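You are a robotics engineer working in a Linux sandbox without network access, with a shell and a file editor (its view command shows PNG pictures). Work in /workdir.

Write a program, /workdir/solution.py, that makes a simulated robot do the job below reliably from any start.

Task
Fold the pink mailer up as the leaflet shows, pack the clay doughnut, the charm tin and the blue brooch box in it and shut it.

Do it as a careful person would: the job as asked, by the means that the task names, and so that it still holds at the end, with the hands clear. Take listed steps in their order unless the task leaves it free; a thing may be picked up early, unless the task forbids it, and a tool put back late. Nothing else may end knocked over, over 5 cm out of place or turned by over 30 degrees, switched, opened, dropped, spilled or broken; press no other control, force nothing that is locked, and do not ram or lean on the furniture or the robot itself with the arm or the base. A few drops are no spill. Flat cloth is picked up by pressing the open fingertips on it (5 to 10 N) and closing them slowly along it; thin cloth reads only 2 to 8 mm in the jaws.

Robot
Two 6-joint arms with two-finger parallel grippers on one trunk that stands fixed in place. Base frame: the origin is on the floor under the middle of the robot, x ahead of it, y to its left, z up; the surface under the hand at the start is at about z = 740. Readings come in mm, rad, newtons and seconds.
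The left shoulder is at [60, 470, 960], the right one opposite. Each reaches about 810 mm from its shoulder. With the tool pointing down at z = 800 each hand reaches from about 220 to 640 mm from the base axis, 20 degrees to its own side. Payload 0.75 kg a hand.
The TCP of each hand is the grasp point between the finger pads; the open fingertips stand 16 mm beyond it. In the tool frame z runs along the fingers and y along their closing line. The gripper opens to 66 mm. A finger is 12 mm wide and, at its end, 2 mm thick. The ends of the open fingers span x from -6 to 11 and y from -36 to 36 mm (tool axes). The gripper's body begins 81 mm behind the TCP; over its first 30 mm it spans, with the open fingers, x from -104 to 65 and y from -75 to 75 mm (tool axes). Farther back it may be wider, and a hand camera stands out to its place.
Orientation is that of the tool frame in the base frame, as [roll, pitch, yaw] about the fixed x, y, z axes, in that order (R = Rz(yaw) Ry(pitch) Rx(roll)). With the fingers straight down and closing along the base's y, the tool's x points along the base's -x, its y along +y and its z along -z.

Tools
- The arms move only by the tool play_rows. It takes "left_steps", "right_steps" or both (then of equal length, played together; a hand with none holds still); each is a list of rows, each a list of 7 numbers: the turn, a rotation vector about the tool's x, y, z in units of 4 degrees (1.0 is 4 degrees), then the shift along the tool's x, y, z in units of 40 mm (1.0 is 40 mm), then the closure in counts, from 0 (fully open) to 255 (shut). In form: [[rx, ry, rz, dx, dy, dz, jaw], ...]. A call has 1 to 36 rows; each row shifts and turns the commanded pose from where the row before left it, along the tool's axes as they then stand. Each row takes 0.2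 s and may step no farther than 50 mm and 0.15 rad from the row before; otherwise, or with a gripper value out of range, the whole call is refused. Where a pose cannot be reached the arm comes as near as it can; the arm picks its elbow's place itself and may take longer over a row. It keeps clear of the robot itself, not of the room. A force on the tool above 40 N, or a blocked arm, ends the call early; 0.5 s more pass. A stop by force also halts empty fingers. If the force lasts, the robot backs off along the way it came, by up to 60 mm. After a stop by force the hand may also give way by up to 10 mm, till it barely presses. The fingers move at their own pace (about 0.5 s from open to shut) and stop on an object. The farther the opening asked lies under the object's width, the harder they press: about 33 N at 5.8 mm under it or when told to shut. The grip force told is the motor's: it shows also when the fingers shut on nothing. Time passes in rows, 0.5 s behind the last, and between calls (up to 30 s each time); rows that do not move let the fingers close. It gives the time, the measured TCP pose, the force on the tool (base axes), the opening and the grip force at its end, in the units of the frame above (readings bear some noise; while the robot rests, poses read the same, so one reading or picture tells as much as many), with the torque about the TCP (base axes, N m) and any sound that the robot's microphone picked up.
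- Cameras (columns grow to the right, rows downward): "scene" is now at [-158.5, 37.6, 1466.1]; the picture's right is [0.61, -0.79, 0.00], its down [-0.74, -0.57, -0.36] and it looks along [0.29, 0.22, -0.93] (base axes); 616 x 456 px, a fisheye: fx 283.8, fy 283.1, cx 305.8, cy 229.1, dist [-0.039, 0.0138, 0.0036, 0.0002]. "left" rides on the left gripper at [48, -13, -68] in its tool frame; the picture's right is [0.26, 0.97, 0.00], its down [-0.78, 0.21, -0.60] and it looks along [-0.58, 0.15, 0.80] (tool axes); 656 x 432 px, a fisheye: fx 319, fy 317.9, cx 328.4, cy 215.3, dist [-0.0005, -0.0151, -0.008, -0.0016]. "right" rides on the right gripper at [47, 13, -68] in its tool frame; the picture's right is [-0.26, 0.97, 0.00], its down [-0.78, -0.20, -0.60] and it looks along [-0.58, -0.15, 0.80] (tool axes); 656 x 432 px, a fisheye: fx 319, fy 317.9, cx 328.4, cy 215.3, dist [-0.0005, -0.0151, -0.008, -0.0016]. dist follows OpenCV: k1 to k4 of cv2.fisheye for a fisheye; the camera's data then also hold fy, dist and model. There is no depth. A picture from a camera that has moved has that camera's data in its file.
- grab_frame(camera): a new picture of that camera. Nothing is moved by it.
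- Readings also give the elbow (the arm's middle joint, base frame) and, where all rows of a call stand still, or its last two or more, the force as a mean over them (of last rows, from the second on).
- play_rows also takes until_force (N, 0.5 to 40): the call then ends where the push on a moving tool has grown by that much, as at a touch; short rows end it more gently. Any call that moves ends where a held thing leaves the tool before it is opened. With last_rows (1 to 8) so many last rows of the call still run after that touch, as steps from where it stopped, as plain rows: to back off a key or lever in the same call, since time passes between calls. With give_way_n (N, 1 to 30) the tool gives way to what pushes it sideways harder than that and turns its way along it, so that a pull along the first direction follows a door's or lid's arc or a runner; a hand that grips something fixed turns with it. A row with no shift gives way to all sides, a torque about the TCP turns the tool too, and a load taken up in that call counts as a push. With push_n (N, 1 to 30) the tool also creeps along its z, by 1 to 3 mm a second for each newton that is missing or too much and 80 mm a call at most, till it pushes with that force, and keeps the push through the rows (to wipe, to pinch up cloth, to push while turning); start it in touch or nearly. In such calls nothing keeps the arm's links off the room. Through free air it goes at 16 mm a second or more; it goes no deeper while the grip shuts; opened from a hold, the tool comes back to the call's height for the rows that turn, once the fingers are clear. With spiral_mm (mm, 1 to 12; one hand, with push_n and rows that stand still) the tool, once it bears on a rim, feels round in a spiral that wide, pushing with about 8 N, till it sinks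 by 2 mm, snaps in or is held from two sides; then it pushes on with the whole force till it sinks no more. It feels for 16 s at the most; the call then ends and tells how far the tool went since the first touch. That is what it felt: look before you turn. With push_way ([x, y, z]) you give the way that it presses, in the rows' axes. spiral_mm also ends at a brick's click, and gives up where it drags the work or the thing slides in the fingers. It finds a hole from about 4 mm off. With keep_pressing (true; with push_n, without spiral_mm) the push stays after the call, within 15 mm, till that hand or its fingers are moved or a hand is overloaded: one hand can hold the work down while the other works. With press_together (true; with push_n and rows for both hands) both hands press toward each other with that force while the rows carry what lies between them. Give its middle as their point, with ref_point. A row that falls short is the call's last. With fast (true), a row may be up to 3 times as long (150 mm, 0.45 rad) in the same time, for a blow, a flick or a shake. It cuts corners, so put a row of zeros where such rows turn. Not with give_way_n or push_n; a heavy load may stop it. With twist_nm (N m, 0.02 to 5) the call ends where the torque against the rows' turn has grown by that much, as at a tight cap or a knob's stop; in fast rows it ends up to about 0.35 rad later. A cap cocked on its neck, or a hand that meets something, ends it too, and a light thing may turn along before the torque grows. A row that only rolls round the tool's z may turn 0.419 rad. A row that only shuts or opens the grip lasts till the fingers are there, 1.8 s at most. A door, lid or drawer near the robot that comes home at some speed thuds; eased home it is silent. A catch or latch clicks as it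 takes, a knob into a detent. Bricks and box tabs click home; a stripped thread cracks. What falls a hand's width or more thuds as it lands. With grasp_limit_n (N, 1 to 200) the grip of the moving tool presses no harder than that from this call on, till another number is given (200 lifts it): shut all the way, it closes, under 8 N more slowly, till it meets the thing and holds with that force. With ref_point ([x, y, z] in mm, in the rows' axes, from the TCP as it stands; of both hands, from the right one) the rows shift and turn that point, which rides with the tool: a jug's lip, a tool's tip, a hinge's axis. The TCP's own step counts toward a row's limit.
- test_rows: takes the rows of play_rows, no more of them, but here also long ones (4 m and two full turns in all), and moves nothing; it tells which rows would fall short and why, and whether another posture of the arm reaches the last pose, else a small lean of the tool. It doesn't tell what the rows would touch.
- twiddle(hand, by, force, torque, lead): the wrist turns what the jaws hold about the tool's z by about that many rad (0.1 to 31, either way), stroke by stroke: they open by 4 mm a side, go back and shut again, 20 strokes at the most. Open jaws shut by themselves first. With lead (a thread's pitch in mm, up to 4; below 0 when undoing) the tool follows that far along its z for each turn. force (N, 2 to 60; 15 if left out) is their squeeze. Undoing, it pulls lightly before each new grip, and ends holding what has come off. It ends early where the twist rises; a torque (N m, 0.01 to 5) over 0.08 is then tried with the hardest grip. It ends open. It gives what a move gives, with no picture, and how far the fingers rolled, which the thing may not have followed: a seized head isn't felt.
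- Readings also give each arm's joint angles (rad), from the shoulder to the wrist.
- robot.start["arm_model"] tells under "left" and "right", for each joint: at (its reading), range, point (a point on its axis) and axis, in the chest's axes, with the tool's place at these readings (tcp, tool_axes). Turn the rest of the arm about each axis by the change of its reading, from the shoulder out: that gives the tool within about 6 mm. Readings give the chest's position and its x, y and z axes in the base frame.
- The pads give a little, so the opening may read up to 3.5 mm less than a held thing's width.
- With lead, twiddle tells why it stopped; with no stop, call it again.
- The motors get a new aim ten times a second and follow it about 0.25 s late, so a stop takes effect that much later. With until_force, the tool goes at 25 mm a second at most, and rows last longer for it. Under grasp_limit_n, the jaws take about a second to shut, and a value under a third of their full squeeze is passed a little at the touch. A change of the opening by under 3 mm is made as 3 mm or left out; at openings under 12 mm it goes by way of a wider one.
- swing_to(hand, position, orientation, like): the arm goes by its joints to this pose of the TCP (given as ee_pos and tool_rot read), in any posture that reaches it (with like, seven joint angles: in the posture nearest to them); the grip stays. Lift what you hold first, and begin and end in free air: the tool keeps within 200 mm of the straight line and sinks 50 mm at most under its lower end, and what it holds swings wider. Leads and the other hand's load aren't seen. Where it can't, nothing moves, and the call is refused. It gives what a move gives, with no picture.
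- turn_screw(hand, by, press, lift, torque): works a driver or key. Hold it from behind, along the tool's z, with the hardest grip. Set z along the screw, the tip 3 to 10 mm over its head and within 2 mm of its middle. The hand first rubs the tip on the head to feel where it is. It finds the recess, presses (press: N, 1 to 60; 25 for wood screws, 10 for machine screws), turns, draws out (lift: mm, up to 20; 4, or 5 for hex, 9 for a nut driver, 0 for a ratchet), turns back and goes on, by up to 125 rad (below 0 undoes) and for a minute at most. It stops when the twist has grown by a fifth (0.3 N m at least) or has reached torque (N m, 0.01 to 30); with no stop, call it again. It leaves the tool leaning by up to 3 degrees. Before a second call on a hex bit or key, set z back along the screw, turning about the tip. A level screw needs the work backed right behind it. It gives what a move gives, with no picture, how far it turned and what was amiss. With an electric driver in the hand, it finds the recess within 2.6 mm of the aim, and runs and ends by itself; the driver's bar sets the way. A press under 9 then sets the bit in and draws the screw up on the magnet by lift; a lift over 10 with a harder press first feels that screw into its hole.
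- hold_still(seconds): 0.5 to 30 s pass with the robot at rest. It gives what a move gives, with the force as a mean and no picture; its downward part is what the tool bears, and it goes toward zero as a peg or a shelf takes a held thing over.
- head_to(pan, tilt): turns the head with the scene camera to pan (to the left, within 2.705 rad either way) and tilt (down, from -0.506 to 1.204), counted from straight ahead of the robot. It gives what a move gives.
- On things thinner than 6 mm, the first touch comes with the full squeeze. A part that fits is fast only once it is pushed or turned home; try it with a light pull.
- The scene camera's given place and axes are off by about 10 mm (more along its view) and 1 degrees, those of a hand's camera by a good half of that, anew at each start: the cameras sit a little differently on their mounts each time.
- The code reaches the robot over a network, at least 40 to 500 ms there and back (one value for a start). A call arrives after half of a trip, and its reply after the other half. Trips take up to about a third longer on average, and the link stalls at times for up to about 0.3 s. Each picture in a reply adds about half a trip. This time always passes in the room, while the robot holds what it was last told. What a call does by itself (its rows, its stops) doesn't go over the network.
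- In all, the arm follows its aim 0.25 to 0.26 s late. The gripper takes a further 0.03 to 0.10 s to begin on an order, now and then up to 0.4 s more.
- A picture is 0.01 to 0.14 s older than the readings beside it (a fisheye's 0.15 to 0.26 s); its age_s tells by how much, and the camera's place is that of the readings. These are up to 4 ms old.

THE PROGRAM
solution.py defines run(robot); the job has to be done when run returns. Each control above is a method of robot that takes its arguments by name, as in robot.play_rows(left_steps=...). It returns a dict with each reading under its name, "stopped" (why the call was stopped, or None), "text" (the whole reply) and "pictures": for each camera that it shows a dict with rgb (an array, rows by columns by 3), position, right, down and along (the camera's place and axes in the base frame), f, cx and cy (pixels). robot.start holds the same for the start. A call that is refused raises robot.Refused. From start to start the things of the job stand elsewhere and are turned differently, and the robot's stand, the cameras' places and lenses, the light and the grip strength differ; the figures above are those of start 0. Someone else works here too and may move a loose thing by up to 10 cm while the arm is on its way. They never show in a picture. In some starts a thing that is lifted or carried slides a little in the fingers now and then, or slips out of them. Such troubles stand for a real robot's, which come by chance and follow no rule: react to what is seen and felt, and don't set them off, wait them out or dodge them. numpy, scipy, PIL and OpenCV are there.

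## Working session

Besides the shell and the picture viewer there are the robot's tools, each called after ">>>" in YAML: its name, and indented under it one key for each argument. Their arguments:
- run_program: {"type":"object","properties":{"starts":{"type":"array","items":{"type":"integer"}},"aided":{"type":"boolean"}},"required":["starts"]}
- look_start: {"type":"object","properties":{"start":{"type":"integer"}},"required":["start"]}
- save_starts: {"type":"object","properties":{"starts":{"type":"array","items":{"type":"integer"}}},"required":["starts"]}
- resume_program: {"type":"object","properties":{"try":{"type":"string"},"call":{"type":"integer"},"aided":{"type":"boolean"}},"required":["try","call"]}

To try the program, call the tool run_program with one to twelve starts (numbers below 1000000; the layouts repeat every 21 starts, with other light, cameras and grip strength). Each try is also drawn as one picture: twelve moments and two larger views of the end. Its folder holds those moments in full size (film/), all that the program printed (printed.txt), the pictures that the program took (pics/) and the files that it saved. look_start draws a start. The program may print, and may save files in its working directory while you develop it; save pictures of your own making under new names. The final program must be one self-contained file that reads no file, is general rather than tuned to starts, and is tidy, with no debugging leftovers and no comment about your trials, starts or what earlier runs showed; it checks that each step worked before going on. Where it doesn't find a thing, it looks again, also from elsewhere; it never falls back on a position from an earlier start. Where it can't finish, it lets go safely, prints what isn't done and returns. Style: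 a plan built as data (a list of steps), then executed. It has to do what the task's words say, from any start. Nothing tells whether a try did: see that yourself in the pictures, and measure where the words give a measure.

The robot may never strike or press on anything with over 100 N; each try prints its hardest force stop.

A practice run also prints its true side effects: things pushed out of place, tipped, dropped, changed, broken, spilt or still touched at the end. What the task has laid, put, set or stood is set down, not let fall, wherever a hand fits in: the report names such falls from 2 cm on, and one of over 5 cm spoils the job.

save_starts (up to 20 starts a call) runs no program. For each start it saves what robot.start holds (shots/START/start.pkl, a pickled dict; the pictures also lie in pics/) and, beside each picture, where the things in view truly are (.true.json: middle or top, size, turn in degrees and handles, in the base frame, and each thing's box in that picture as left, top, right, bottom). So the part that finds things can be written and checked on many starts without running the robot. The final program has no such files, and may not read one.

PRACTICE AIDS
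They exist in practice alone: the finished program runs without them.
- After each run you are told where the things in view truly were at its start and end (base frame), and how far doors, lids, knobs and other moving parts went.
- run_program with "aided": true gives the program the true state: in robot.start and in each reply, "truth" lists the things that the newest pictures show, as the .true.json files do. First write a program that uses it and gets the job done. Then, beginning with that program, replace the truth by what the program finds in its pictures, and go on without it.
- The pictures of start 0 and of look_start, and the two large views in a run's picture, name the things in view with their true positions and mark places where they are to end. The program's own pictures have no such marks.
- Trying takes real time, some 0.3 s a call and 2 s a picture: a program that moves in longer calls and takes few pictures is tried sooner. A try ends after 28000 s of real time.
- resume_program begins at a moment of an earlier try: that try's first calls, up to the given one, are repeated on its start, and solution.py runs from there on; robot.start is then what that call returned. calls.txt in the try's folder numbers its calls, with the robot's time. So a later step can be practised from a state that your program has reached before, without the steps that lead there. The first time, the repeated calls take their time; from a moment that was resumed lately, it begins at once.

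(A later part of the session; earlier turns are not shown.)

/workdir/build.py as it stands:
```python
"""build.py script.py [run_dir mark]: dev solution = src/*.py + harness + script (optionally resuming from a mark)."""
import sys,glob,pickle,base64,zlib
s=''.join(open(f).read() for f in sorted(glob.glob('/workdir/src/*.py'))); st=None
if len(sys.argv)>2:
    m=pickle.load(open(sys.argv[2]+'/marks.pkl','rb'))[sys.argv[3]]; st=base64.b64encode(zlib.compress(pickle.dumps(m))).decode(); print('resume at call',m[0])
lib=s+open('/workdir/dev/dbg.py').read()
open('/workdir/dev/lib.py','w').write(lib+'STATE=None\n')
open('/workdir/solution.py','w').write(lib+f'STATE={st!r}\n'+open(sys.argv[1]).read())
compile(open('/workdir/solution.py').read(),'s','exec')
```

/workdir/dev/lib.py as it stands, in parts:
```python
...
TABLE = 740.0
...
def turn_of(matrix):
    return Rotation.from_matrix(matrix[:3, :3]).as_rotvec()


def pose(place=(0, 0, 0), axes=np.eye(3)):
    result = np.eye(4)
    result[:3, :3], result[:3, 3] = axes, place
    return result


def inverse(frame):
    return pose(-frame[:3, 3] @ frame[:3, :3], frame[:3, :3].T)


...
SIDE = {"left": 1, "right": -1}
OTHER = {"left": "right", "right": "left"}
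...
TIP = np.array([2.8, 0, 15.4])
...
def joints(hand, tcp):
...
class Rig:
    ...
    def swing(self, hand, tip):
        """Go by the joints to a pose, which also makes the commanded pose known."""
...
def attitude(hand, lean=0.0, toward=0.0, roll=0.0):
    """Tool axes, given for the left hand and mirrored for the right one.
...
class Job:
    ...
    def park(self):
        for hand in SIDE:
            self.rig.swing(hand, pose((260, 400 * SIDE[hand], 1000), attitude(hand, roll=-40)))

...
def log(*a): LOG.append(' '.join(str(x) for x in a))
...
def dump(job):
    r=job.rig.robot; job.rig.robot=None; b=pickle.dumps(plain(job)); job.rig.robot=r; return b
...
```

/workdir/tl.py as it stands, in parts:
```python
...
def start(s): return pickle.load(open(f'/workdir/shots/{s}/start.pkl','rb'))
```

>>> run_program:
  starts: [1,4,14,15]
  aided: true

```text
start 1: the program ran to its end; ended at 345 s after 139 calls; force stops 0; side effects: none; picture: runs/016_start1/film.png
truly, at the start (base frame, mm): pink mailer middle [271.0, 151.0, 741.0], turned -58.0 degrees; clay doughnut middle [618.0, -193.0, 749.0], turned 81.0 degrees; pink mailer inside top [274.0, 153.0, 743.0], turned -58.0 degrees; charm tin middle [485.0, -110.0, 750.0], turned 3.0 degrees; blue brooch box middle [559.0, 355.0, 750.0], turned -97.0 degrees; pink mailer right inner wall middle [363.0, 3.0, 741.0], turned to 0.0 degrees (shut 90.0, open 0.0); pink mailer right wall top middle [347.0, 28.0, 741.0], turned to 0.0 degrees (shut 90.0, open 0.0); pink mailer right front ear middle [259.0, 15.0, 741.0], turned to -0.0 degrees (shut 90.0, open 0.0); pink mailer right outer wall middle [332.0, 53.0, 741.0], turned to -0.0 degrees (shut 90.0, open 0.0); pink mailer right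 back ear middle [398.0, 101.0, 741.0], turned to 0.0 degrees (shut 90.0, open 0.0); pink mailer left lid wing middle [361.0, 320.0, 741.0], turned to 0.0 degrees (shut 90.0, open 0.0); pink mailer left back ear middle [283.0, 287.0, 741.0], turned to 0.0 degrees (shut 90.0, open 0.0); pink mailer lid middle [411.0, 238.0, 741.0], turned to -0.0 degrees (shut 90.0, open 0.0); pink mailer back wall middle [342.0, 195.0, 741.0], turned to -0.0 degrees (shut 90.0, open 0.0); pink mailer tuck flap middle [477.0, 278.0, 741.0], turned to -0.0 degrees (shut 90.0, open 0.0); pink mailer front wall middle [201.0, 107.0, 741.0], turned to 0.0 degrees (shut 90.0, open 0.0)
truly, at the end (base frame, mm): pink mailer middle [271.0, 151.0, 741.0], turned -58.0 degrees; clay doughnut middle [618.0, -193.0, 749.0], turned 81.0 degrees; pink mailer inside top [274.0, 153.0, 743.0], turned -58.0 degrees; charm tin middle [485.0, -110.0, 750.0], turned 3.0 degrees; blue brooch box middle [559.0, 355.0, 750.0], turned -97.0 degrees; pink mailer left front ear middle [144.0, 201.0, 741.0], turned to -0.0 degrees (shut 90.0, open 0.0); pink mailer left outer wall middle [210.0, 249.0, 741.0], turned to -0.0 degrees (shut 90.0, open 0.0); pink mailer left wall top middle [195.0, 274.0, 741.0], turned to 0.0 degrees (shut 90.0, open 0.0); pink mailer front wall middle [201.0, 107.0, 741.0], turned to 0.0 degrees (shut 90.0, open 0.0); pink mailer left inner wall middle [179.0, 299.0, 741.0], turned to 0.0 degrees (shut 90.0, open 0.0); pink mailer left back ear middle [283.0, 287.0, 741.0], turned to 0.0 degrees (shut 90.0, open 0.0); pink mailer right inner wall middle [363.0, 3.0, 741.0], turned to 0.0 degrees (shut 90.0, open 0.0); pink mailer right wall top middle [347.0, 28.0, 741.0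], turned to 0.0 degrees (shut 90.0, open 0.0); pink mailer back wall middle [342.0, 195.0, 741.0], turned to -0.0 degrees (shut 90.0, open 0.0); pink mailer right front ear middle [259.0, 15.0, 741.0], turned to -0.0 degrees (shut 90.0, open 0.0); pink mailer right outer wall middle [332.0, 53.0, 741.0], turned to -0.0 degrees (shut 90.0, open 0.0)
truly, parts that move: pink mailer right inner wall turns from 90 (shut) to 0 (open) degrees: 0 at the start, 0 to 0 on the way, 0 at the end; pink mailer right wall top turns from 90 (shut) to 0 (open) degrees: 0 at the start, 0 to 0 on the way, 0 at the end; pink mailer right front ear turns from 90 (shut) to 0 (open) degrees: -0 at the start, -0 to -0 on the way, -0 at the end; pink mailer right outer wall turns from 90 (shut) to 0 (open) degrees: -0 at the start, -0 to -0 on the way, -0 at the end; pink mailer right back ear turns from 90 (shut) to 0 (open) degrees: 0 at the start, 0 to 0 on the way, 0 at the end; pink mailer left lid wing turns from 90 (shut) to 0 (open) degrees: 0 at the start, 0 to 0 on the way, 0 at the end; pink mailer left back ear turns from 90 (shut) to 0 (open) degrees: 0 at the start, 0 to 0 on the way, 0 at the end; pink mailer lid turns from 90 (shut) to 0 (open) degrees: -0 at the start, -0 to -0 on the way, -0 at the end

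start 4: the program ran to its end; ended at 303 s after 139 calls; force stops 0; side effects: none; picture: runs/016_start4/film.png
truly, at the start (base frame, mm): pink mailer middle [251.0, 25.0, 741.0], turned -75.0 degrees; clay doughnut middle [471.0, -120.0, 749.0], turned 95.0 degrees; pink mailer inside top [255.0, 26.0, 743.0], turned -75.0 degrees; charm tin middle [536.0, -97.0, 750.0], turned 2.0 degrees; blue brooch box middle [314.0, 311.0, 750.0], turned 79.0 degrees; pink mailer left lid wing middle [386.0, 161.0, 741.0], turned to 0.0 degrees (shut 90.0, open 0.0); pink mailer left back ear middle [302.0, 152.0, 741.0], turned to 0.0 degrees (shut 90.0, open 0.0); pink mailer lid middle [410.0, 68.0, 741.0], turned to -0.0 degrees (shut 90.0, open 0.0); pink mailer back wall middle [331.0, 47.0, 741.0], turned to -0.0 degrees (shut 90.0, open 0.0); pink mailer tuck flap middle [485.0, 88.0, 741.0], turned to -0.0 degrees (shut 90.0, open 0.0); pink mailer left outer wall middle [221.0, 137.0, 741.0], turned to -0.0 degrees (shut 90.0, open 0.0); pink mailer left wall top middle [214.0, 165.0, 741.0], turned to 0.0 degrees (shut 90.0, open 0.0); pink mailer left inner wall middle [206.0, 194.0, 741.0], turned to 0.0 degrees (shut 90.0, open 0.0); pink mailer right inner wall middle [296.0, -143.0, 741.0], turned to 0.0 degrees (shut 90.0, open 0.0); pink mailer right wall top middle [288.0, -115.0, 741.0], turned to 0.0 degrees (shut 90.0, open 0.0); pink mailer right outer wall middle [280.0, -86.0, 741.0], turned to -0.0 degrees (shut 90.0, open 0.0)
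truly, at the end (base frame, mm): pink mailer middle [251.0, 25.0, 741.0], turned -75.0 degrees; clay doughnut middle [410.0, -85.0, 749.0], turned 106.0 degrees; pink mailer inside top [255.0, 26.0, 743.0], turned -75.0 degrees; charm tin middle [536.0, -97.0, 750.0], turned 2.0 degrees; blue brooch box middle [314.0, 311.0, 750.0], turned 79.0 degrees; pink mailer right lid wing middle [436.0, -25.0, 741.0], turned to 0.0 degrees (shut 90.0, open 0.0); pink mailer right back ear middle [358.0, -60.0, 741.0], turned to 0.0 degrees (shut 90.0, open 0.0); pink mailer right inner wall middle [296.0, -143.0, 741.0], turned to 0.0 degrees (shut 90.0, open 0.0); pink mailer right wall top middle [288.0, -115.0, 741.0], turned to 0.0 degrees (shut 90.0, open 0.0); pink mailer right outer wall middle [280.0, -86.0, 741.0], turned to -0.0 degrees (shut 90.0, open 0.0); pink mailer lid middle [410.0, 68.0, 741.0], turned to -0.0 degrees (shut 90.0, open 0.0); pink mailer left inner wall middle [206.0, 194.0, 741.0], turned to 0.0 degrees (shut 90.0, open 0.0); pink mailer back wall middle [331.0, 47.0, 741.0], turned to -0.0 degrees (shut 90.0, open 0.0); pink mailer left front ear middle [144.0, 110.0, 741.0], turned to -0.0 degrees (shut 90.0, open 0.0); pink mailer left wall top middle [214.0, 165.0, 741.0], turned to 0.0 degrees (shut 90.0, open 0.0); pink mailer tuck flap middle [485.0, 88.0, 741.0], turned to -0.0 degrees (shut 90.0, open 0.0)
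truly, parts that move: pink mailer left lid wing turns from 90 (shut) to 0 (open) degrees: 0 at the start, 0 to 0 on the way, 0 at the end; pink mailer left back ear turns from 90 (shut) to 0 (open) degrees: 0 at the start, 0 to 0 on the way, 0 at the end; pink mailer lid turns from 90 (shut) to 0 (open) degrees: -0 at the start, -0 to -0 on the way, -0 at the end; pink mailer back wall turns from 90 (shut) to 0 (open) degrees: -0 at the start, -0 to -0 on the way, -0 at the end; pink mailer tuck flap turns from 90 (shut) to 0 (open) degrees: -0 at the start, -0 to -0 on the way, -0 at the end; pink mailer left outer wall turns from 90 (shut) to 0 (open) degrees: -0 at the start, -0 to -0 on the way, -0 at the end; pink mailer left wall top turns from 90 (shut) to 0 (open) degrees: 0 at the start, 0 to 0 on the way, 0 at the end; pink mailer left inner wall turns from 90 (shut) to 0 (open) degrees: 0 at the start, 0 to 0 on the way, 0 at the end

start 14: the program ran to its end; ended at 80 s after 48 calls; force stops 1, the hardest at 52 N; side effects: none; picture: runs/016_start14/film.png
truly, at the start (base frame, mm): pink mailer middle [292.0, 147.0, 741.0], turned -102.0 degrees; clay doughnut middle [493.0, -169.0, 749.0], turned -81.0 degrees; pink mailer inside top [296.0, 146.0, 743.0], turned -102.0 degrees; charm tin middle [614.0, -92.0, 750.0], turned -176.0 degrees; blue brooch box middle [521.0, 400.0, 750.0], turned 31.0 degrees; pink mailer right back ear middle [348.0, 22.0, 741.0], turned to 0.0 degrees (shut 90.0, open 0.0); pink mailer right inner wall middle [255.0, -24.0, 741.0], turned to 0.0 degrees (shut 90.0, open 0.0); pink mailer right wall top middle [261.0, 5.0, 741.0], turned to 0.0 degrees (shut 90.0, open 0.0); pink mailer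 right lid wing middle [433.0, 17.0, 741.0], turned to 0.0 degrees (shut 90.0, open 0.0); pink mailer right outer wall middle [267.0, 34.0, 741.0], turned to -0.0 degrees (shut 90.0, open 0.0); pink mailer left back ear middle [395.0, 236.0, 741.0], turned to 0.0 degrees (shut 90.0, open 0.0); pink mailer left outer wall middle [317.0, 259.0, 741.0], turned to -0.0 degrees (shut 90.0, open 0.0); pink mailer left wall top middle [323.0, 288.0, 741.0], turned to 0.0 degrees (shut 90.0, open 0.0); pink mailer left inner wall middle [329.0, 317.0, 741.0], turned to 0.0 degrees (shut 90.0, open 0.0); pink mailer back wall middle [373.0, 129.0, 741.0], turned to -0.0 degrees (shut 90.0, open 0.0); pink mailer lid middle [453.0, 112.0, 741.0], turned to -0.0 degrees (shut 90.0, open 0.0)
truly, at the end (base frame, mm): pink mailer middle [292.0, 147.0, 741.0], turned -102.0 degrees; clay doughnut middle [493.0, -169.0, 749.0], turned -81.0 degrees; pink mailer inside top [296.0, 146.0, 743.0], turned -102.0 degrees; charm tin middle [614.0, -92.0, 750.0], turned -176.0 degrees; pink mailer left outer wall middle [317.0, 259.0, 741.0], turned to -0.0 degrees (shut 90.0, open 0.0); pink mailer back wall middle [373.0, 129.0, 741.0], turned to -0.0 degrees (shut 90.0, open 0.0); pink mailer right lid wing middle [433.0, 17.0, 741.0], turned to 0.0 degrees (shut 90.0, open 0.0); pink mailer right back ear middle [348.0, 22.0, 741.0], turned to 0.0 degrees (shut 90.0, open 0.0); pink mailer front wall middle [211.0, 164.0, 741.0], turned to 0.0 degrees (shut 90.0, open 0.0); pink mailer right inner wall middle [255.0, -24.0, 741.0], turned to 0.0 degrees (shut 90.0, open 0.0); pink mailer left back ear middle [395.0, 236.0, 741.0], turned to 0.0 degrees (shut 90.0, open 0.0); pink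 mailer left front ear middle [236.0, 271.0, 741.0], turned to -0.0 degrees (shut 90.0, open 0.0); pink mailer right wall top middle [261.0, 5.0, 741.0], turned to 0.0 degrees (shut 90.0, open 0.0); pink mailer left inner wall middle [329.0, 317.0, 741.0], turned to 0.0 degrees (shut 90.0, open 0.0); pink mailer right outer wall middle [267.0, 34.0, 741.0], turned to -0.0 degrees (shut 90.0, open 0.0); pink mailer lid middle [453.0, 112.0, 741.0], turned to -0.0 degrees (shut 90.0, open 0.0)
truly, parts that move: pink mailer right back ear turns from 90 (shut) to 0 (open) degrees: 0 at the start, 0 to 0 on the way, 0 at the end; pink mailer right inner wall turns from 90 (shut) to 0 (open) degrees: 0 at the start, 0 to 0 on the way, 0 at the end; pink mailer right wall top turns from 90 (shut) to 0 (open) degrees: 0 at the start, 0 to 0 on the way, 0 at the end; pink mailer right lid wing turns from 90 (shut) to 0 (open) degrees: 0 at the start, 0 to 0 on the way, 0 at the end; pink mailer right outer wall turns from 90 (shut) to 0 (open) degrees: -0 at the start, -0 to -0 on the way, -0 at the end; pink mailer left back ear turns from 90 (shut) to 0 (open) degrees: 0 at the start, 0 to 0 on the way, 0 at the end; pink mailer left outer wall turns from 90 (shut) to 0 (open) degrees: -0 at the start, -0 to -0 on the way, -0 at the end; pink mailer left wall top turns from 90 (shut) to 0 (open) degrees: 0 at the start, 0 to 0 on the way, 0 at the end

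start 15: the program ran to its end; ended at 137 s after 69 calls; force stops 0; side effects: none; picture: runs/016_start15/film.png
truly, at the start (base frame, mm): pink mailer middle [356.0, 134.0, 741.0], turned -86.0 degrees; clay doughnut middle [551.0, -220.0, 749.0], turned -62.0 degrees; pink mailer inside top [360.0, 134.0, 743.0], turned -86.0 degrees; charm tin middle [616.0, -73.0, 750.0], turned 147.0 degrees; blue brooch box middle [564.0, 353.0, 750.0], turned -15.0 degrees; pink mailer right inner wall middle [367.0, -40.0, 741.0], turned to 0.0 degrees (shut 90.0, open 0.0); pink mailer right wall top middle [365.0, -11.0, 741.0], turned to 0.0 degrees (shut 90.0, open 0.0); pink mailer right outer wall middle [363.0, 19.0, 741.0], turned to -0.0 degrees (shut 90.0, open 0.0); pink mailer right front ear middle [281.0, 19.0, 741.0], turned to -0.0 degrees (shut 90.0, open 0.0); pink mailer right back ear middle [444.0, 30.0, 741.0], turned to 0.0 degrees (shut 90.0, open 0.0); pink mailer front wall middle [273.0, 128.0, 741.0], turned to 0.0 degrees (shut 90.0, open 0.0); pink mailer left front ear middle [267.0, 238.0, 741.0], turned to -0.0 degrees (shut 90.0, open 0.0); pink mailer left outer wall middle [348.0, 248.0, 741.0], turned to -0.0 degrees (shut 90.0, open 0.0); pink mailer left wall top middle [346.0, 278.0, 741.0], turned to 0.0 degrees (shut 90.0, open 0.0); pink mailer right lid wing middle [527.0, 48.0, 741.0], turned to 0.0 degrees (shut 90.0, open 0.0); pink mailer back wall middle [439.0, 139.0, 741.0], turned to -0.0 degrees (shut 90.0, open 0.0)
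truly, at the end (base frame, mm): pink mailer middle [356.0, 134.0, 741.0], turned -86.0 degrees; clay doughnut middle [551.0, -220.0, 749.0], turned -62.0 degrees; pink mailer inside top [360.0, 134.0, 743.0], turned -86.0 degrees; charm tin middle [616.0, -73.0, 750.0], turned 147.0 degrees; blue brooch box middle [564.0, 353.0, 750.0], turned -15.0 degrees; pink mailer right front ear middle [281.0, 19.0, 741.0], turned to -0.0 degrees (shut 90.0, open 0.0); pink mailer right inner wall middle [367.0, -40.0, 741.0], turned to 0.0 degrees (shut 90.0, open 0.0); pink mailer right wall top middle [365.0, -11.0, 741.0], turned to 0.0 degrees (shut 90.0, open 0.0); pink mailer right outer wall middle [363.0, 19.0, 741.0], turned to -0.0 degrees (shut 90.0, open 0.0); pink mailer front wall middle [273.0, 128.0, 741.0], turned to 0.0 degrees (shut 90.0, open 0.0); pink mailer right back ear middle [444.0, 30.0, 741.0], turned to 0.0 degrees (shut 90.0, open 0.0); pink mailer left inner wall middle [344.0, 308.0, 741.0], turned to 0.0 degrees (shut 90.0, open 0.0); pink mailer left wall top middle [346.0, 278.0, 741.0], turned to 0.0 degrees (shut 90.0, open 0.0); pink mailer back wall middle [439.0, 139.0, 741.0], turned to -0.0 degrees (shut 90.0, open 0.0); pink mailer left outer wall middle [348.0, 248.0, 741.0], turned to -0.0 degrees (shut 90.0, open 0.0); pink mailer left front ear middle [267.0, 238.0, 741.0], turned to -0.0 degrees (shut 90.0, open 0.0)
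truly, parts that move: pink mailer right inner wall turns from 90 (shut) to 0 (open) degrees: 0 at the start, 0 to 0 on the way, 0 at the end; pink mailer right wall top turns from 90 (shut) to 0 (open) degrees: 0 at the start, 0 to 0 on the way, 0 at the end; pink mailer right outer wall turns from 90 (shut) to 0 (open) degrees: -0 at the start, -0 to -0 on the way, -0 at the end; pink mailer right front ear turns from 90 (shut) to 0 (open) degrees: -0 at the start, -0 to -0 on the way, -0 at the end; pink mailer right back ear turns from 90 (shut) to 0 (open) degrees: 0 at the start, 0 to 0 on the way, 0 at the end; pink mailer front wall turns from 90 (shut) to 0 (open) degrees: 0 at the start, 0 to 0 on the way, 0 at the end; pink mailer left front ear turns from 90 (shut) to 0 (open) degrees: -0 at the start, -0 to -0 on the way, -0 at the end; pink mailer left outer wall turns from 90 (shut) to 0 (open) degrees: -0 at the start, -0 to -0 on the way, -0 at the end
```

```bash
cd /workdir; grep -n "slide(job" dev/s9.py; sed -n '1,60p' runs/016_start14/log.txt | cut -c1-200; tail -n 12 runs/016_start15/log.txt | cut -c1-250
```

```text
1:def slide(job,goal,spots):
23:    slide(job,on_table(335,-10,0),{'left':(0,130),'right':(0,-130)})
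1 t2 M[292, 147, 741]a-12  
2 t4 M[292, 147, 741]a-12  
3 t5 M[292, 147, 741]a-12  
[272. 156. 740.] -12.0
5 t8 L[ 31.3  80.4 189.6] miss[-0.7  2.2 -0.4] F[-5  3 -1] w66.1 M[292, 147, 741]a-12  
6 t9 M[292, 147, 741]a-12  
True [-0.  -1.1 -0.5 14.1 20.7  0.2 -0.   0.   0.3  0.2 -0.1 -8.1  1.   0.7  0.5] [288.4 150.5 740. ] -11.487693656423673
8 t12 L[ -2.8  80.1 109.6] miss[ 1.6 -1.  -0.4] F[1 0 2] w66.1 M[292, 147, 741]a-12  
9 t13 M[292, 147, 741]a-12  
True [ 0.   0.3  1.7 11.3 12.4 25.9  0.   0.   0.3 -1.1  1.  -9.4  5.4  2.5  3. ] [288.2 150.1 740. ] -12.968952724804753
11 t18 L[ 56.   75.5 111. ] miss[-0.3  1.   1. ] F[-6  3  0] w66.1 M[292, 147, 741]a-12  
12 t20 M[292, 147, 741]a-12  
True [-0.   3.5 -5.4 10.2 11.1 13.4 -0.   0.   0.1 -1.8  1.8 -8.5  9.4  2.4  2.3] [291.9 147.4 740. ] -12.140157974809334
14 t23 L[17.5 95.9 90.4] miss[-0.9  0.1  0.4] F[2 0 0] w66.1 M[292, 147, 741]a-12  
15 t24 M[292, 147, 741]a-12  
True [-0.   3.4 -5.  10.  11.2 14.3  0.   0.   0.3 -1.8  1.8 -8.3  9.3  2.4  2.4] [291.6 147.4 740. ] -12.189473194134626
17 t27 L[-44.1 246.4 191.5] miss[ 0.5 -2.4  1.5] F[-2  0 -2] w66.1 M[292, 147, 741]a-12  
18 t30 R[  65.5 -169.   192.1] miss[-0.  -1.6  2.1] F[-5 -8 -1] w66.1 M[292, 147, 741]a-12  
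19 t31 M[292, 147, 741]a-12  
True [ -1.4  -3.1  -0.7  -4.4  29.4  -7.2   0.4  -0.9   0.3   2.1  -2.1 -10.9   1.   -0.1  -0.2] [291.1 148.4 740. ] -12.201780478862036
21 t35 R[  47.  -172.1  109.3] miss[ 0.7  0.2 -0.7] F[ 3  6 -2] w66.1 M[292, 147, 741]a-12  
22 t36 M[292, 147, 741]a-12  
True [ -0.4   1.4  -0.4  -4.8  23.7  -2.2   1.2   0.    0.4   7.6  -1.  -13.2   2.1   0.2   0.3] [289.  146.5 740. ] -12.447708412837832
24 t41 R[ 107.1 -156.5  109.6] miss[-0.2  0.6 -0.4] F[-6 -7  0] w66.1 M[292, 147, 741]a-12  
25 t42 M[292, 147, 741]a-12  
True [  0.    1.1   1.7  -5.1  21.9  -1.2   1.2   0.1   0.9   7.8  -1.1 -13.1   1.5   0.1   0.3] [288.9 146.3 740. ] -12.465077105804134
27 t46 R[  77.1 -163.2   89. ] miss[-1.   0.3 -1. ] F[0 0 2] w66.1 M[292, 147, 741]a-12  
28 t47 M[292, 147, 741]a-12  
True [ -1.5  -0.6   3.7  -4.5  22.6  -4.2   1.4   0.5   0.9   7.8  -0.8 -12.4   0.4  -0.2  -0.1] [289.  146.1 740. ] -12.410898779307693
30 t49 R[  63.5 -238.9  189.6] miss[-0.3 -0.9 -0.4] F[-3 -6 -2] w66.1 M[292, 147, 741]a-12  
31 t52 L[ -6.1 144.3  84.8] miss[-2.9 15.2 64.8] F[0 1 1] w0.0 R[  -0.9 -130.6   68.5] miss[-1.  -0.4 48.5] F[1 1 2] w0.0 M[292, 147, 741]a-12  
32 t53 L[-10.5 145.8  75.5] miss[-6.9 17.7 68.5] F[2 1 0] w0.0 R[  -1.1 -130.5   54.4] miss[-1.2 -0.3 47.4] F[0 1 3] w0.0 M[292, 147, 741]a-12  
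33 t57 L[29.2 -0.  61.2] miss[-17.9  19.5  54.2] F[-3  4  1] w0.0 R[ 107.7 -277.7   49.7] miss[-0.8 -8.6 42.7] F[ 3  6 -4] w0.0 M[292, 147, 741]a-12  
34 t59 L[ 33.7  -2.1 106.5] miss[-14.   16.5  56.5] F[ 0  0 -5] w0.0 R[ 100.9 -281.    89.7] miss[ -8.2 -10.4  39.7] F[ 0  0 -6] w0.0 M[292, 147, 741]a-12  
35 t64 L[  6.2 148.9 154. ] miss[-11.3   3.9  54. ] F[-2  2 -2] w65.5 R[  17.8 -134.1  137.4] miss[ 0.3  0.9 37.4] F[ 0 -1 -3] w65.5 M[292, 147, 741]a-12  
36 t65 L[  7.7 149.4 156.2] miss[-27.3 -10.6   6.2] F[-3  2 -2] w65.5 R[  17.1 -132.8  138.3] miss[-17.9   7.2 -11.7] F[-1 -1 -4] w65.5 M[292, 147, 741]a-12  
37 t66 M[292, 147, 741]a-12  
False [335. -10. 740.] 0.0 0.3399796098242171
40 t70 L[  2.5 131.5  82.8] miss[-12.5 -28.5  12.8] F[ 1 -1  2] w65.5 R[  76.4 -103.2   84.6] miss[61.4 36.8 14.6] F[-7 -7  1] w65.5 M[292, 147, 741]a-12  
41 t72 M[292, 147, 741]a-12  
False [335. -10. 740.] 0.0 0.3399796402719681
cal [-4.4  1.8 -3.6  9.5 11.4 10.8 -1.5 -0.9 -0.5 -2.   2.2 -8.9  9.3  0.7  5.1]
cal [ -1.2  -4.    7.4  -3.6  22.9  -0.5   1.5   0.9  -0.5   7.5  -1.5 -13.2  -0.2   1.9  -3.7]
45 t73 M[292, 147, 741]a-12  
== flat (call 45)
46 t75 L[-33.4 183.8 129.5] miss[-33.4 -24.2  -0.5] F[ 1  1 -4] w65.5 R[  87.5 -114.7  165.9] miss[87.5 93.3 35.9] F[ 7  5 -1] w65.5 M[292, 147, 741]a-12  
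47 t79 R[  39.5 -135.7    5.2] miss[ 39.5 -90.7 -19.8] F[-6 -6  4] w59.7 M[292, 147, 741]a-12  
48 t80 R[  45.  -130.8    4.7] miss[ 45.  -85.8  -2.3] F[-1  0 10] w59.7 M[292, 147, 741]a-12  stopped in row 5 (right hand): the force on the tool passed its limit at 52 N (the readings are from afte
Traceback (most recent call last):
  File "solution.py", line 681, in run
    try: script(job)
         ~~~~~~^^^^^
  File "solution.py", line 734, in script
    x0=0; rig.move({k:job.at(k,(0,208,130),(15,-90,0),66) for k in SIDE}); hold(o,(0,45))
                                                                           ~~~~^^^^^^^^^^
  File "solution.py", line 725, in hold
    rig.move({o:[job.at(o,(*p,7),ao),job.at(o,(*p,7),ao,force=(0,0,-14))]},25,False)
    ~~~~~~~~^^^^^^^^^^^^^^^^^^^^^^^^^^^^^^^^^^^^^^^^^^^^^^^^^^^^^^^^^^^^^^^^^^^^^^^^
  File "solution.py", line 498, in move
    raise Trouble("a move was stopped: " + reply["stopped"])
  File "solution.py", line 681, in run
    try: script(job)
         ~~~~~~^^^^^
  File "solution.py", line 742, in script
    rig.move({h:[P(a,75) for a in (90,75,60,45)]+[A(200,110)]},100,False); res('rest',*C); rig.picture(h)
    ~~~~~~~~^^^^^^^^^^^^^^^^^^^^^^^^^^^^^^^^^^^^^^^^^^^^^^^^^^^^^^^^^^^^^
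  File "solution.py", line 498, in move
    raise Trouble("a move was stopped: " + reply["stopped"])
<run_path>.Trouble: a move was stopped: stopped in row 10 (left hand): the arm was blocked; the commanded pose is now the measured one

== end (call 69)
real 123 cpu 6
```

View /workdir/runs/016_start14/film.png

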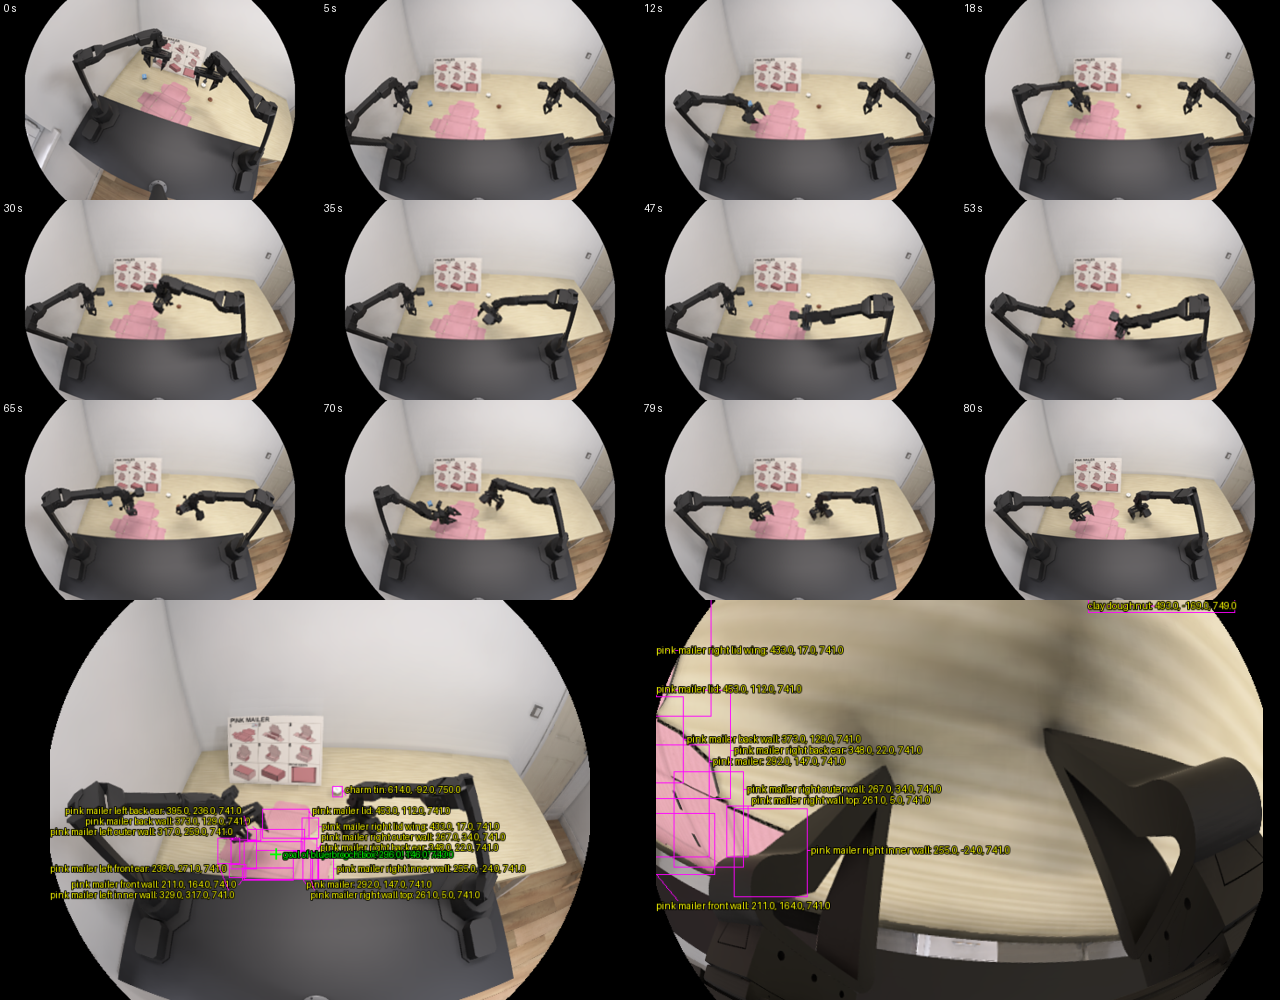

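```bash
cd /workdir; python3 -c "
import pickle
R=pickle.load(open('runs/016_start14/rec.pkl','rb'))
for n,name,kw,rep in R:
    if n in (31,): print(rep['text'])
"; grep -l test_rows dev/*.py; grep -h test_rows runs/*/calls.txt | head -3 | cut -c1-300
cat > dev/s10.py <<'E'
def script(job):
    rig=job.rig; R=rig.robot; job.park(); out=[]; rng=np.random.default_rng(0)
    def test(h,tips):
        a=job.arms[h]; cur=a.command; rows=[]
        for t in tips:
            tcp=t@pose(-TIP); st=inverse(cur)@tcp; cur=tcp
            rows.append([*map(float,np.degrees(turn_of(st))/4),*map(float,st[:3,3]/40),0])
        try: r=R.r.test_rows(**{h+'_steps':rows}); txt=r['text']
        except Exception as e: txt='ERR '+str(e)
        out.append((h,tips,txt,job.arms[OTHER[h]].reading)); return txt
    for k in range(160):
        h='left' if k%4 else 'right'; s=SIDE[h]
        y=rng.uniform(-60,400); z=rng.choice([3,3,50]); b=np.degrees(np.arctan2(y-470,240))
        at=(rng.uniform(0,55),b+rng.uniform(-90,90),b+rng.uniform(-160,160))
        txt=test(h,[pose((380,y*s,TABLE+160),attitude(h,*at))]+[pose((x,y*s,TABLE+z),attitude(h,*at)) for x in np.arange(430,159,-8)])
        if k<4: log(h,y,z,at,txt)
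    for ao in ((45,-90,-90),(30,-90,0),(10,-90,-90)):
        rig.swing('right',pose((380,0,TABLE+120),attitude('right',*ao)))
        for k in range(40):
            x=380+rng.uniform(-70,70); z=120+rng.uniform(-20,60); at=(rng.uniform(0,50),-58+rng.uniform(-90,90),-58+rng.uniform(-160,160))
            txt=test('left',[pose((x,y,TABLE+z),attitude('left',*at)) for y in np.arange(230,-50,-8)])
            if k<1: log(x,z,at,txt)
    pickle.dump(out,open('tests.pkl','wb'))
E
python3 build.py dev/s10.py
```

```text
t: 51.6
left_ee_pos: [312.5, 293.6, 840.6]
left_tool_rot: [3.119, 0.534, 2.454]
left_wrist_force: [0.3, 0.8, 1.4]
left_torque: [0.04, 0.16, -0.08]
left_grip_width: 0.0
left_finger_force: 18.3
left_joint angles: [0.592, -0.061, 0.0, 2.62, 0.48, 0.056, -0.562]
left_elbow: [93.7, 447.0, 1263.2]
left hand out of reach, approached as far as the arm can: row 6 (row 6: the arm can't take that pose from this posture; short by 22.0 mm and 0.087 rad)
right_ee_pos: [257.1, 17.4, 826.2]
right_tool_rot: [3.136, 0.634, -1.971]
right_wrist_force: [0.6, 0.9, 2.2]
right_torque: [-0.1, 0.06, -0.03]
right_grip_width: 0.0
right_finger_force: 17.9
right_joint angles: [1.189, 0.489, 0.0, 1.857, -0.021, 0.164, 0.033]
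right_elbow: [132.0, -291.0, 1197.1]
left joints allow a turn about the tool's z of: [2.618, -4.014]
right joints allow a turn about the tool's z of: [3.142, -3.142]
chest position: [0.1, -0.1, 960.0]
chest axes: [[1.0, 0.0, 0.0], [0.0, 1.0, 0.0], [0.0, 0.0, 1.0]]
head pan, tilt: [-0.002, 0.85]
```

>>> run_program:
  starts: [3]
  aided: true

```text
start 3: the program ran to its end; ended at 52 s after 285 calls; force stops 0; side effects: none; picture: runs/017_start3/film.png
truly, at the start (base frame, mm): pink mailer middle [303.0, 159.0, 741.0], turned -96.0 degrees; clay doughnut middle [434.0, -149.0, 749.0], turned 62.0 degrees; pink mailer inside top [307.0, 159.0, 743.0], turned -96.0 degrees; charm tin middle [576.0, 1.0, 750.0], turned 87.0 degrees; blue brooch box middle [511.0, 413.0, 750.0], turned 119.0 degrees; pink mailer left back ear middle [396.0, 259.0, 741.0], turned to 0.0 degrees (shut 90.0, open 0.0); pink mailer left wall top middle [319.0, 303.0, 741.0], turned to 0.0 degrees (shut 90.0, open 0.0); pink mailer left outer wall middle [316.0, 274.0, 741.0], turned to -0.0 degrees (shut 90.0, open 0.0); pink mailer left inner wall middle [322.0, 332.0, 741.0], turned to 0.0 degrees (shut 90.0, open 0.0); pink mailer left lid wing middle [478.0, 236.0, 741.0], turned to 0.0 degrees (shut 90.0, open 0.0); pink mailer left front ear middle [234.0, 278.0, 741.0], turned to -0.0 degrees (shut 90.0, open 0.0); pink mailer back wall middle [385.0, 150.0, 741.0], turned to -0.0 degrees (shut 90.0, open 0.0); pink mailer right inner wall middle [283.0, -14.0, 741.0], turned to 0.0 degrees (shut 90.0, open 0.0); pink mailer right wall top middle [286.0, 15.0, 741.0], turned to 0.0 degrees (shut 90.0, open 0.0); pink mailer right outer wall middle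 [290.0, 45.0, 741.0], turned to -0.0 degrees (shut 90.0, open 0.0); pink mailer lid middle [466.0, 141.0, 741.0], turned to -0.0 degrees (shut 90.0, open 0.0)
truly, at the end (base frame, mm): pink mailer middle [303.0, 159.0, 741.0], turned -96.0 degrees; clay doughnut middle [434.0, -149.0, 749.0], turned 62.0 degrees; pink mailer inside top [307.0, 159.0, 743.0], turned -96.0 degrees; charm tin middle [576.0, 1.0, 750.0], turned 87.0 degrees; blue brooch box middle [511.0, 413.0, 750.0], turned 119.0 degrees; pink mailer right back ear middle [372.0, 41.0, 741.0], turned to 0.0 degrees (shut 90.0, open 0.0); pink mailer right wall top middle [286.0, 15.0, 741.0], turned to 0.0 degrees (shut 90.0, open 0.0); pink mailer right lid wing middle [457.0, 45.0, 741.0], turned to 0.0 degrees (shut 90.0, open 0.0); pink mailer right inner wall middle [283.0, -14.0, 741.0], turned to 0.0 degrees (shut 90.0, open 0.0); pink mailer right outer wall middle [290.0, 45.0, 741.0], turned to -0.0 degrees (shut 90.0, open 0.0); pink mailer back wall middle [385.0, 150.0, 741.0], turned to -0.0 degrees (shut 90.0, open 0.0); pink mailer lid middle [466.0, 141.0, 741.0], turned to -0.0 degrees (shut 90.0, open 0.0); pink mailer right front ear middle [209.0, 60.0, 741.0], turned to -0.0 degrees (shut 90.0, open 0.0); pink mailer tuck flap middle [543.0, 132.0, 741.0], turned to -0.0 degrees (shut 90.0, open 0.0); pink mailer front wall middle [221.0, 169.0, 741.0], turned to 0.0 degrees (shut 90.0, open 0.0); pink mailer left inner wall middle [322.0, 332.0, 741.0], turned to 0.0 degrees (shut 90.0, open 0.0)
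truly, parts that move: pink mailer left back ear turns from 90 (shut) to 0 (open) degrees: 0 at the start, 0 to 0 on the way, 0 at the end; pink mailer left wall top turns from 90 (shut) to 0 (open) degrees: 0 at the start, 0 to 0 on the way, 0 at the end; pink mailer left outer wall turns from 90 (shut) to 0 (open) degrees: -0 at the start, -0 to -0 on the way, -0 at the end; pink mailer left inner wall turns from 90 (shut) to 0 (open) degrees: 0 at the start, 0 to 0 on the way, 0 at the end; pink mailer left lid wing turns from 90 (shut) to 0 (open) degrees: 0 at the start, 0 to 0 on the way, 0 at the end; pink mailer left front ear turns from 90 (shut) to 0 (open) degrees: -0 at the start, -0 to -0 on the way, -0 at the end; pink mailer back wall turns from 90 (shut) to 0 (open) degrees: -0 at the start, -0 to -0 on the way, -0 at the end; pink mailer right inner wall turns from 90 (shut) to 0 (open) degrees: 0 at the start, 0 to 0 on the way, 0 at the end
```

```bash
cd /workdir; python3 -c "
import pickle,glob,re,collections
for f in sorted(glob.glob('runs/01[456]_*/rec.pkl')):
    k=0
    for n,name,kw,rep in pickle.load(open(f,'rb')):
        for l in rep['text'].split('\n'):
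            if 'reach' in l and k<2: k+=1; print(f[5:-8],n,'rows',max(len(v) for v in kw.values() if isinstance(v,list)),l[:10],l[55:260])
T=pickle.load(open('runs/017_start3/tests.pkl','rb'))
print(T[1][2][:900]); print(T[165][2][:900])
c=collections.Counter()
for t in T:
    for m in set(re.findall(r'rows? [\d\- to]+: ([^;]*);',t[2])): c[m]+=1
print(c)
"
```

```text
015_start13 62 rows 1 right hand an: row 1 (row 1: the arm would meet the robot's body; short by 4.0 mm and 0.0 rad)
015_start13 63 rows 1 right hand an: row 1 (row 1: the arm would meet the robot's body; short by 6.0 mm and 0.0 rad)
015_start15 69 rows 3 right hand an: row 3 (row 3: the arm would meet the robot's body; short by 10.0 mm and 0.07 rad)
015_start15 70 rows 1 right hand an: row 1 (row 1: the arm would meet the robot's body; short by 6.0 mm and 0.017 rad)
015_start19 69 rows 3 right hand an: row 2 (row 2: the arm would meet the robot's body; short by 3.0 mm and 0.087 rad)
015_start19 70 rows 3 right hand an: row 1 (row 1: the arm would meet the robot's body; short by 4.0 mm and 0.017 rad)
015_start7 14 rows 13 left hand  n: row 13 (row 13: the arm can't take that pose from this posture; short by 2.0 mm and 0.105 rad)
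015_start7 59 rows 1 right hand an: row 1 (row 1: the arm would meet the robot's body; short by 18.0 mm and 0.035 rad)
016_start1 31 rows 10 left hand  n: row 7 (row 7: the arm would meet the robot's body; short by 38.0 mm and 0.035 rad)
016_start1 32 rows 26 left hand  n: row 16 (row 16: the arm would meet the robot's body; short by 0.0 mm and 0.07 rad)
016_start14 31 rows 9 left hand  n: row 6 (row 6: the arm can't take that pose from this posture; short by 22.0 mm and 0.087 rad)
016_start14 32 rows 4 left hand  n: row 3 (row 3: the arm can't take that pose from this posture; short by 3.0 mm and 0.0 rad)
016_start15 32 rows 28 left hand  n: row 2 (row 2: joint 6 at its end (1 is at the shoulder); short by 4.0 mm and 0.105 rad)
016_start15 36 rows 28 left hand  n: row 28 (row 28: the arm would meet the robot's body; short by 1.0 mm and 0.07 rad)
016_start4 32 rows 26 left hand  n: row 3 (row 3: joint 6 at its end (1 is at the shoulder); short by 6.0 mm and 0.105 rad)
016_start4 34 rows 19 left hand  n: row 7 (row 7: joint 6 at its end (1 is at the shoulder); short by 8.0 mm and 0.017 rad)
left hand would fall short: row 21, 22, 23, 24, 25, 26, 27, 28, 29, 30, 31, 32, 33, 34, 35 (row 21: the arm would meet the robot's body; short by 5.0 mm and 0.0 rad; no clear posture reaches the last pose from here)
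left hand would fall short: row 29, 30, 31, 32, 33, 34, 35 (row 29: the arm is stretched; short by 9.0 mm and 0.0 rad; no clear posture reaches the last pose from here)
Counter({"the arm would meet the robot's body": 129, 'the arm would meet the other arm': 61, 'joint 6 at its end (1 is at the shoulder)': 26, 'the arm is stretched': 11, 'joint 2 at its end (1 is at the shoulder)': 9, "the arm can't take that pose from this posture": 6, 'joint 4 at its end (1 is at the shoulder)': 1})
```

```bash
cd /workdir; cat > dev/an13.py <<'E'
import sys; sys.path.insert(0,'dev'); sys.path.insert(0,'.')
from lib import *
import re, tl
st=tl.start(3)
for j in (st['arm_model']['left'].get('joints') or st['arm_model']['left']): print(j)
T=pickle.load(open('runs/017_start3/tests.pkl','rb'))
D=[]
for h,tips,txt,other in T:
    m=re.search(r'\(row (\d+): ([^;]*); short by ([\d.]+) mm and ([\d.]+)',txt)
    if not m: D.append((h,tips,None,'ok',0,0,other)); continue
    D.append((h,tips,int(m[1])-1,m[2],float(m[3]),float(m[4]),other))
pickle.dump(D,open('dev/tests.pkl','wb'))
np.set_printoptions(precision=2)
seen={}
for h,tips,r,why,mm,rad,o in D:
    if r is None or 'meet' in why: continue
    seen[why]=seen.get(why,0)+1
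    if r>1 and seen[why]<14: print(h[0],r,why[:20],mm,rad,joints(h,tips[r-1]@pose(-TIP)),joints(h,tips[r]@pose(-TIP)))
print([(r,mm,rad) for h,tips,r,why,mm,rad,o in D if 'body' in why][:40])
print([(r,mm,rad) for h,tips,r,why,mm,rad,o in D if 'other' in why][:40])
E
python3 dev/an13.py
```

```text
at
range
point
axis
slides
tcp
tool_axes
l 19 joint 6 at its end ( 9.0 0.017 [-0.72  0.28  2.48  0.63  0.34 -3.12] [-0.74  0.27  2.5   0.65  0.34  3.12]
l 19 joint 6 at its end ( 9.0 0.017 [-1.16  0.62  1.77  1.04  0.05  2.84] [-1.18  0.62  1.78  1.26  0.06  2.61]
l 20 joint 6 at its end ( 9.0 0.0 [ 0.06  0.04  2.75 -1.35  0.5   3.11] [ 0.06  0.02  2.78 -1.37  0.5   3.13]
r 7 joint 6 at its end ( 9.0 0.017 [ 0.47  0.62  2.06  1.53  0.62 -3.1 ] [ 0.48  0.61  2.09  1.56  0.62 -3.13]
l 14 the arm can't take t 7.0 0.0 [-0.78  0.23  2.39  0.67  0.01  1.69] [-0.8   0.22  2.42  1.5   0.02  0.84]
l 9 joint 6 at its end ( 10.0 0.017 [-1.    0.68  1.76  0.7   0.2   3.12] [-1.02  0.67  1.78  0.76  0.2   3.05]
l 19 joint 4 at its end ( 10.0 0.017 [-0.72  0.3   2.6   3.06  0.2   1.59] [-0.74  0.29  2.62  3.02  0.22  1.61]
l 2 joint 6 at its end ( 8.0 0.0 [-0.77  0.44  2.03  1.02  0.22 -3.13] [-0.79  0.43  2.05  1.08  0.23  3.08]
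l 9 the arm can't take t 5.0 0.0 [-0.94  0.68  1.84 -2.11  0.03  0.34] [-0.95  0.67  1.86 -2.69  0.03  0.9 ]
l 32 the arm is stretched 7.0 0.0 [-0.94  1.03  0.35 -0.    1.65  0.66] [-0.95  1.05  0.31 -0.    1.67  0.65]
l 28 the arm is stretched 9.0 0.0 [-0.9   1.05  0.31  0.09  1.72  1.48] [-0.91  1.06  0.31  0.09  1.72  1.47]
l 29 joint 2 at its end ( 3.0 0.0 [-0.88  1.08  0.37  0.03  1.62 -1.08] [-0.89  1.11  0.31  0.03  1.65 -1.08]
l 28 the arm is stretched 8.0 0.0 [-0.83  1.05  0.31 -0.2   1.8   1.93] [-0.84  1.05  0.31 -0.2   1.79  1.92]
l 27 the arm is stretched 7.0 0.0 [-0.8   1.05  0.34 -0.21  1.78 -0.72] [-0.81  1.07  0.31 -0.22  1.78 -0.73]
l 31 the arm is stretched 5.0 0.0 [-0.67  1.13  0.33 -0.75  1.66  1.44] [-0.68  1.14  0.31 -0.75  1.66  1.42]
l 32 the arm is stretched 7.0 0.0 [-0.94  1.12  0.31  0.03  1.65 -1.6 ] [-0.95  1.13  0.31  0.03  1.65 -1.6 ]
l 31 joint 2 at its end ( 9.0 0.0 [-0.78  1.16  0.31 -0.49  1.74 -0.19] [-0.79  1.16  0.31 -0.49  1.73 -0.2 ]
l 29 the arm is stretched 9.0 0.0 [-0.91  1.14  0.31  0.08  1.67 -0.82] [-0.92  1.14  0.31  0.08  1.67 -0.83]
l 34 joint 2 at its end ( 4.0 0.0 [-0.68  1.21  0.38 -0.82  1.54 -1.15] [-0.69  1.24  0.31 -0.82  1.56 -1.19]
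l 28 the arm is stretched 8.0 0.0 [-0.74  1.12  0.31 -0.47  1.8  -1.4 ] [-0.75  1.12  0.31 -0.47  1.8  -1.41]
l 28 joint 2 at its end ( 5.0 0.0 [-0.69  1.2   0.4  -0.66  1.74 -0.38] [-0.7   1.24  0.31 -0.67  1.77 -0.41]
[(25, 6.0, 0.0), (20, 5.0, 0.0), (27, 7.0, 0.0), (27, 6.0, 0.0), (26, 3.0, 0.0), (21, 10.0, 0.0), (19, 10.0, 0.0), (21, 11.0, 0.0), (24, 8.0, 0.0), (26, 9.0, 0.0), (25, 7.0, 0.0), (17, 5.0, 0.0), (15, 11.0, 0.0), (30, 10.0, 0.0), (27, 10.0, 0.0), (23, 9.0, 0.0), (23, 4.0, 0.0), (15, 4.0, 0.0), (24, 11.0, 0.0), (29, 10.0, 0.0), (26, 7.0, 0.0), (26, 10.0, 0.0), (22, 8.0, 0.0), (25, 4.0, 0.0), (18, 6.0, 0.0), (13, 7.0, 0.0), (24, 11.0, 0.0), (29, 8.0, 0.0), (13, 9.0, 0.0), (25, 9.0, 0.0), (25, 4.0, 0.0), (15, 9.0, 0.0), (27, 10.0, 0.0), (21, 5.0, 0.0), (26, 9.0, 0.0), (26, 11.0, 0.0), (28, 3.0, 0.0), (25, 4.0, 0.0), (25, 9.0, 0.0), (22, 9.0, 0.0)]
[(34, 8.0, 0.0), (27, 9.0, 0.0), (33, 10.0, 0.0), (27, 4.0, 0.0), (33, 9.0, 0.0), (29, 5.0, 0.0), (25, 6.0, 0.0), (27, 9.0, 0.0), (30, 3.0, 0.0), (34, 10.0, 0.0), (32, 5.0, 0.0), (30, 4.0, 0.0), (30, 4.0, 0.0), (31, 7.0, 0.0), (28, 3.0, 0.0), (29, 4.0, 0.0), (32, 9.0, 0.0), (29, 8.0, 0.0), (25, 3.0, 0.0), (20, 7.0, 0.0), (28, 5.0, 0.0), (34, 9.0, 0.0), (30, 10.0, 0.0), (21, 8.0, 0.0), (22, 4.0, 0.0), (31, 5.0, 0.0), (23, 6.0, 0.0), (33, 9.0, 0.0), (29, 5.0, 0.0), (32, 11.0, 0.0), (22, 5.0, 0.0), (25, 8.0, 0.0), (27, 6.0, 0.0), (22, 7.0, 0.0), (22, 3.0, 0.0), (32, 5.0, 0.0), (24, 8.0, 0.0), (21, 8.0, 0.0), (20, 10.0, 0.0), (29, 7.0, 0.0)]
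```

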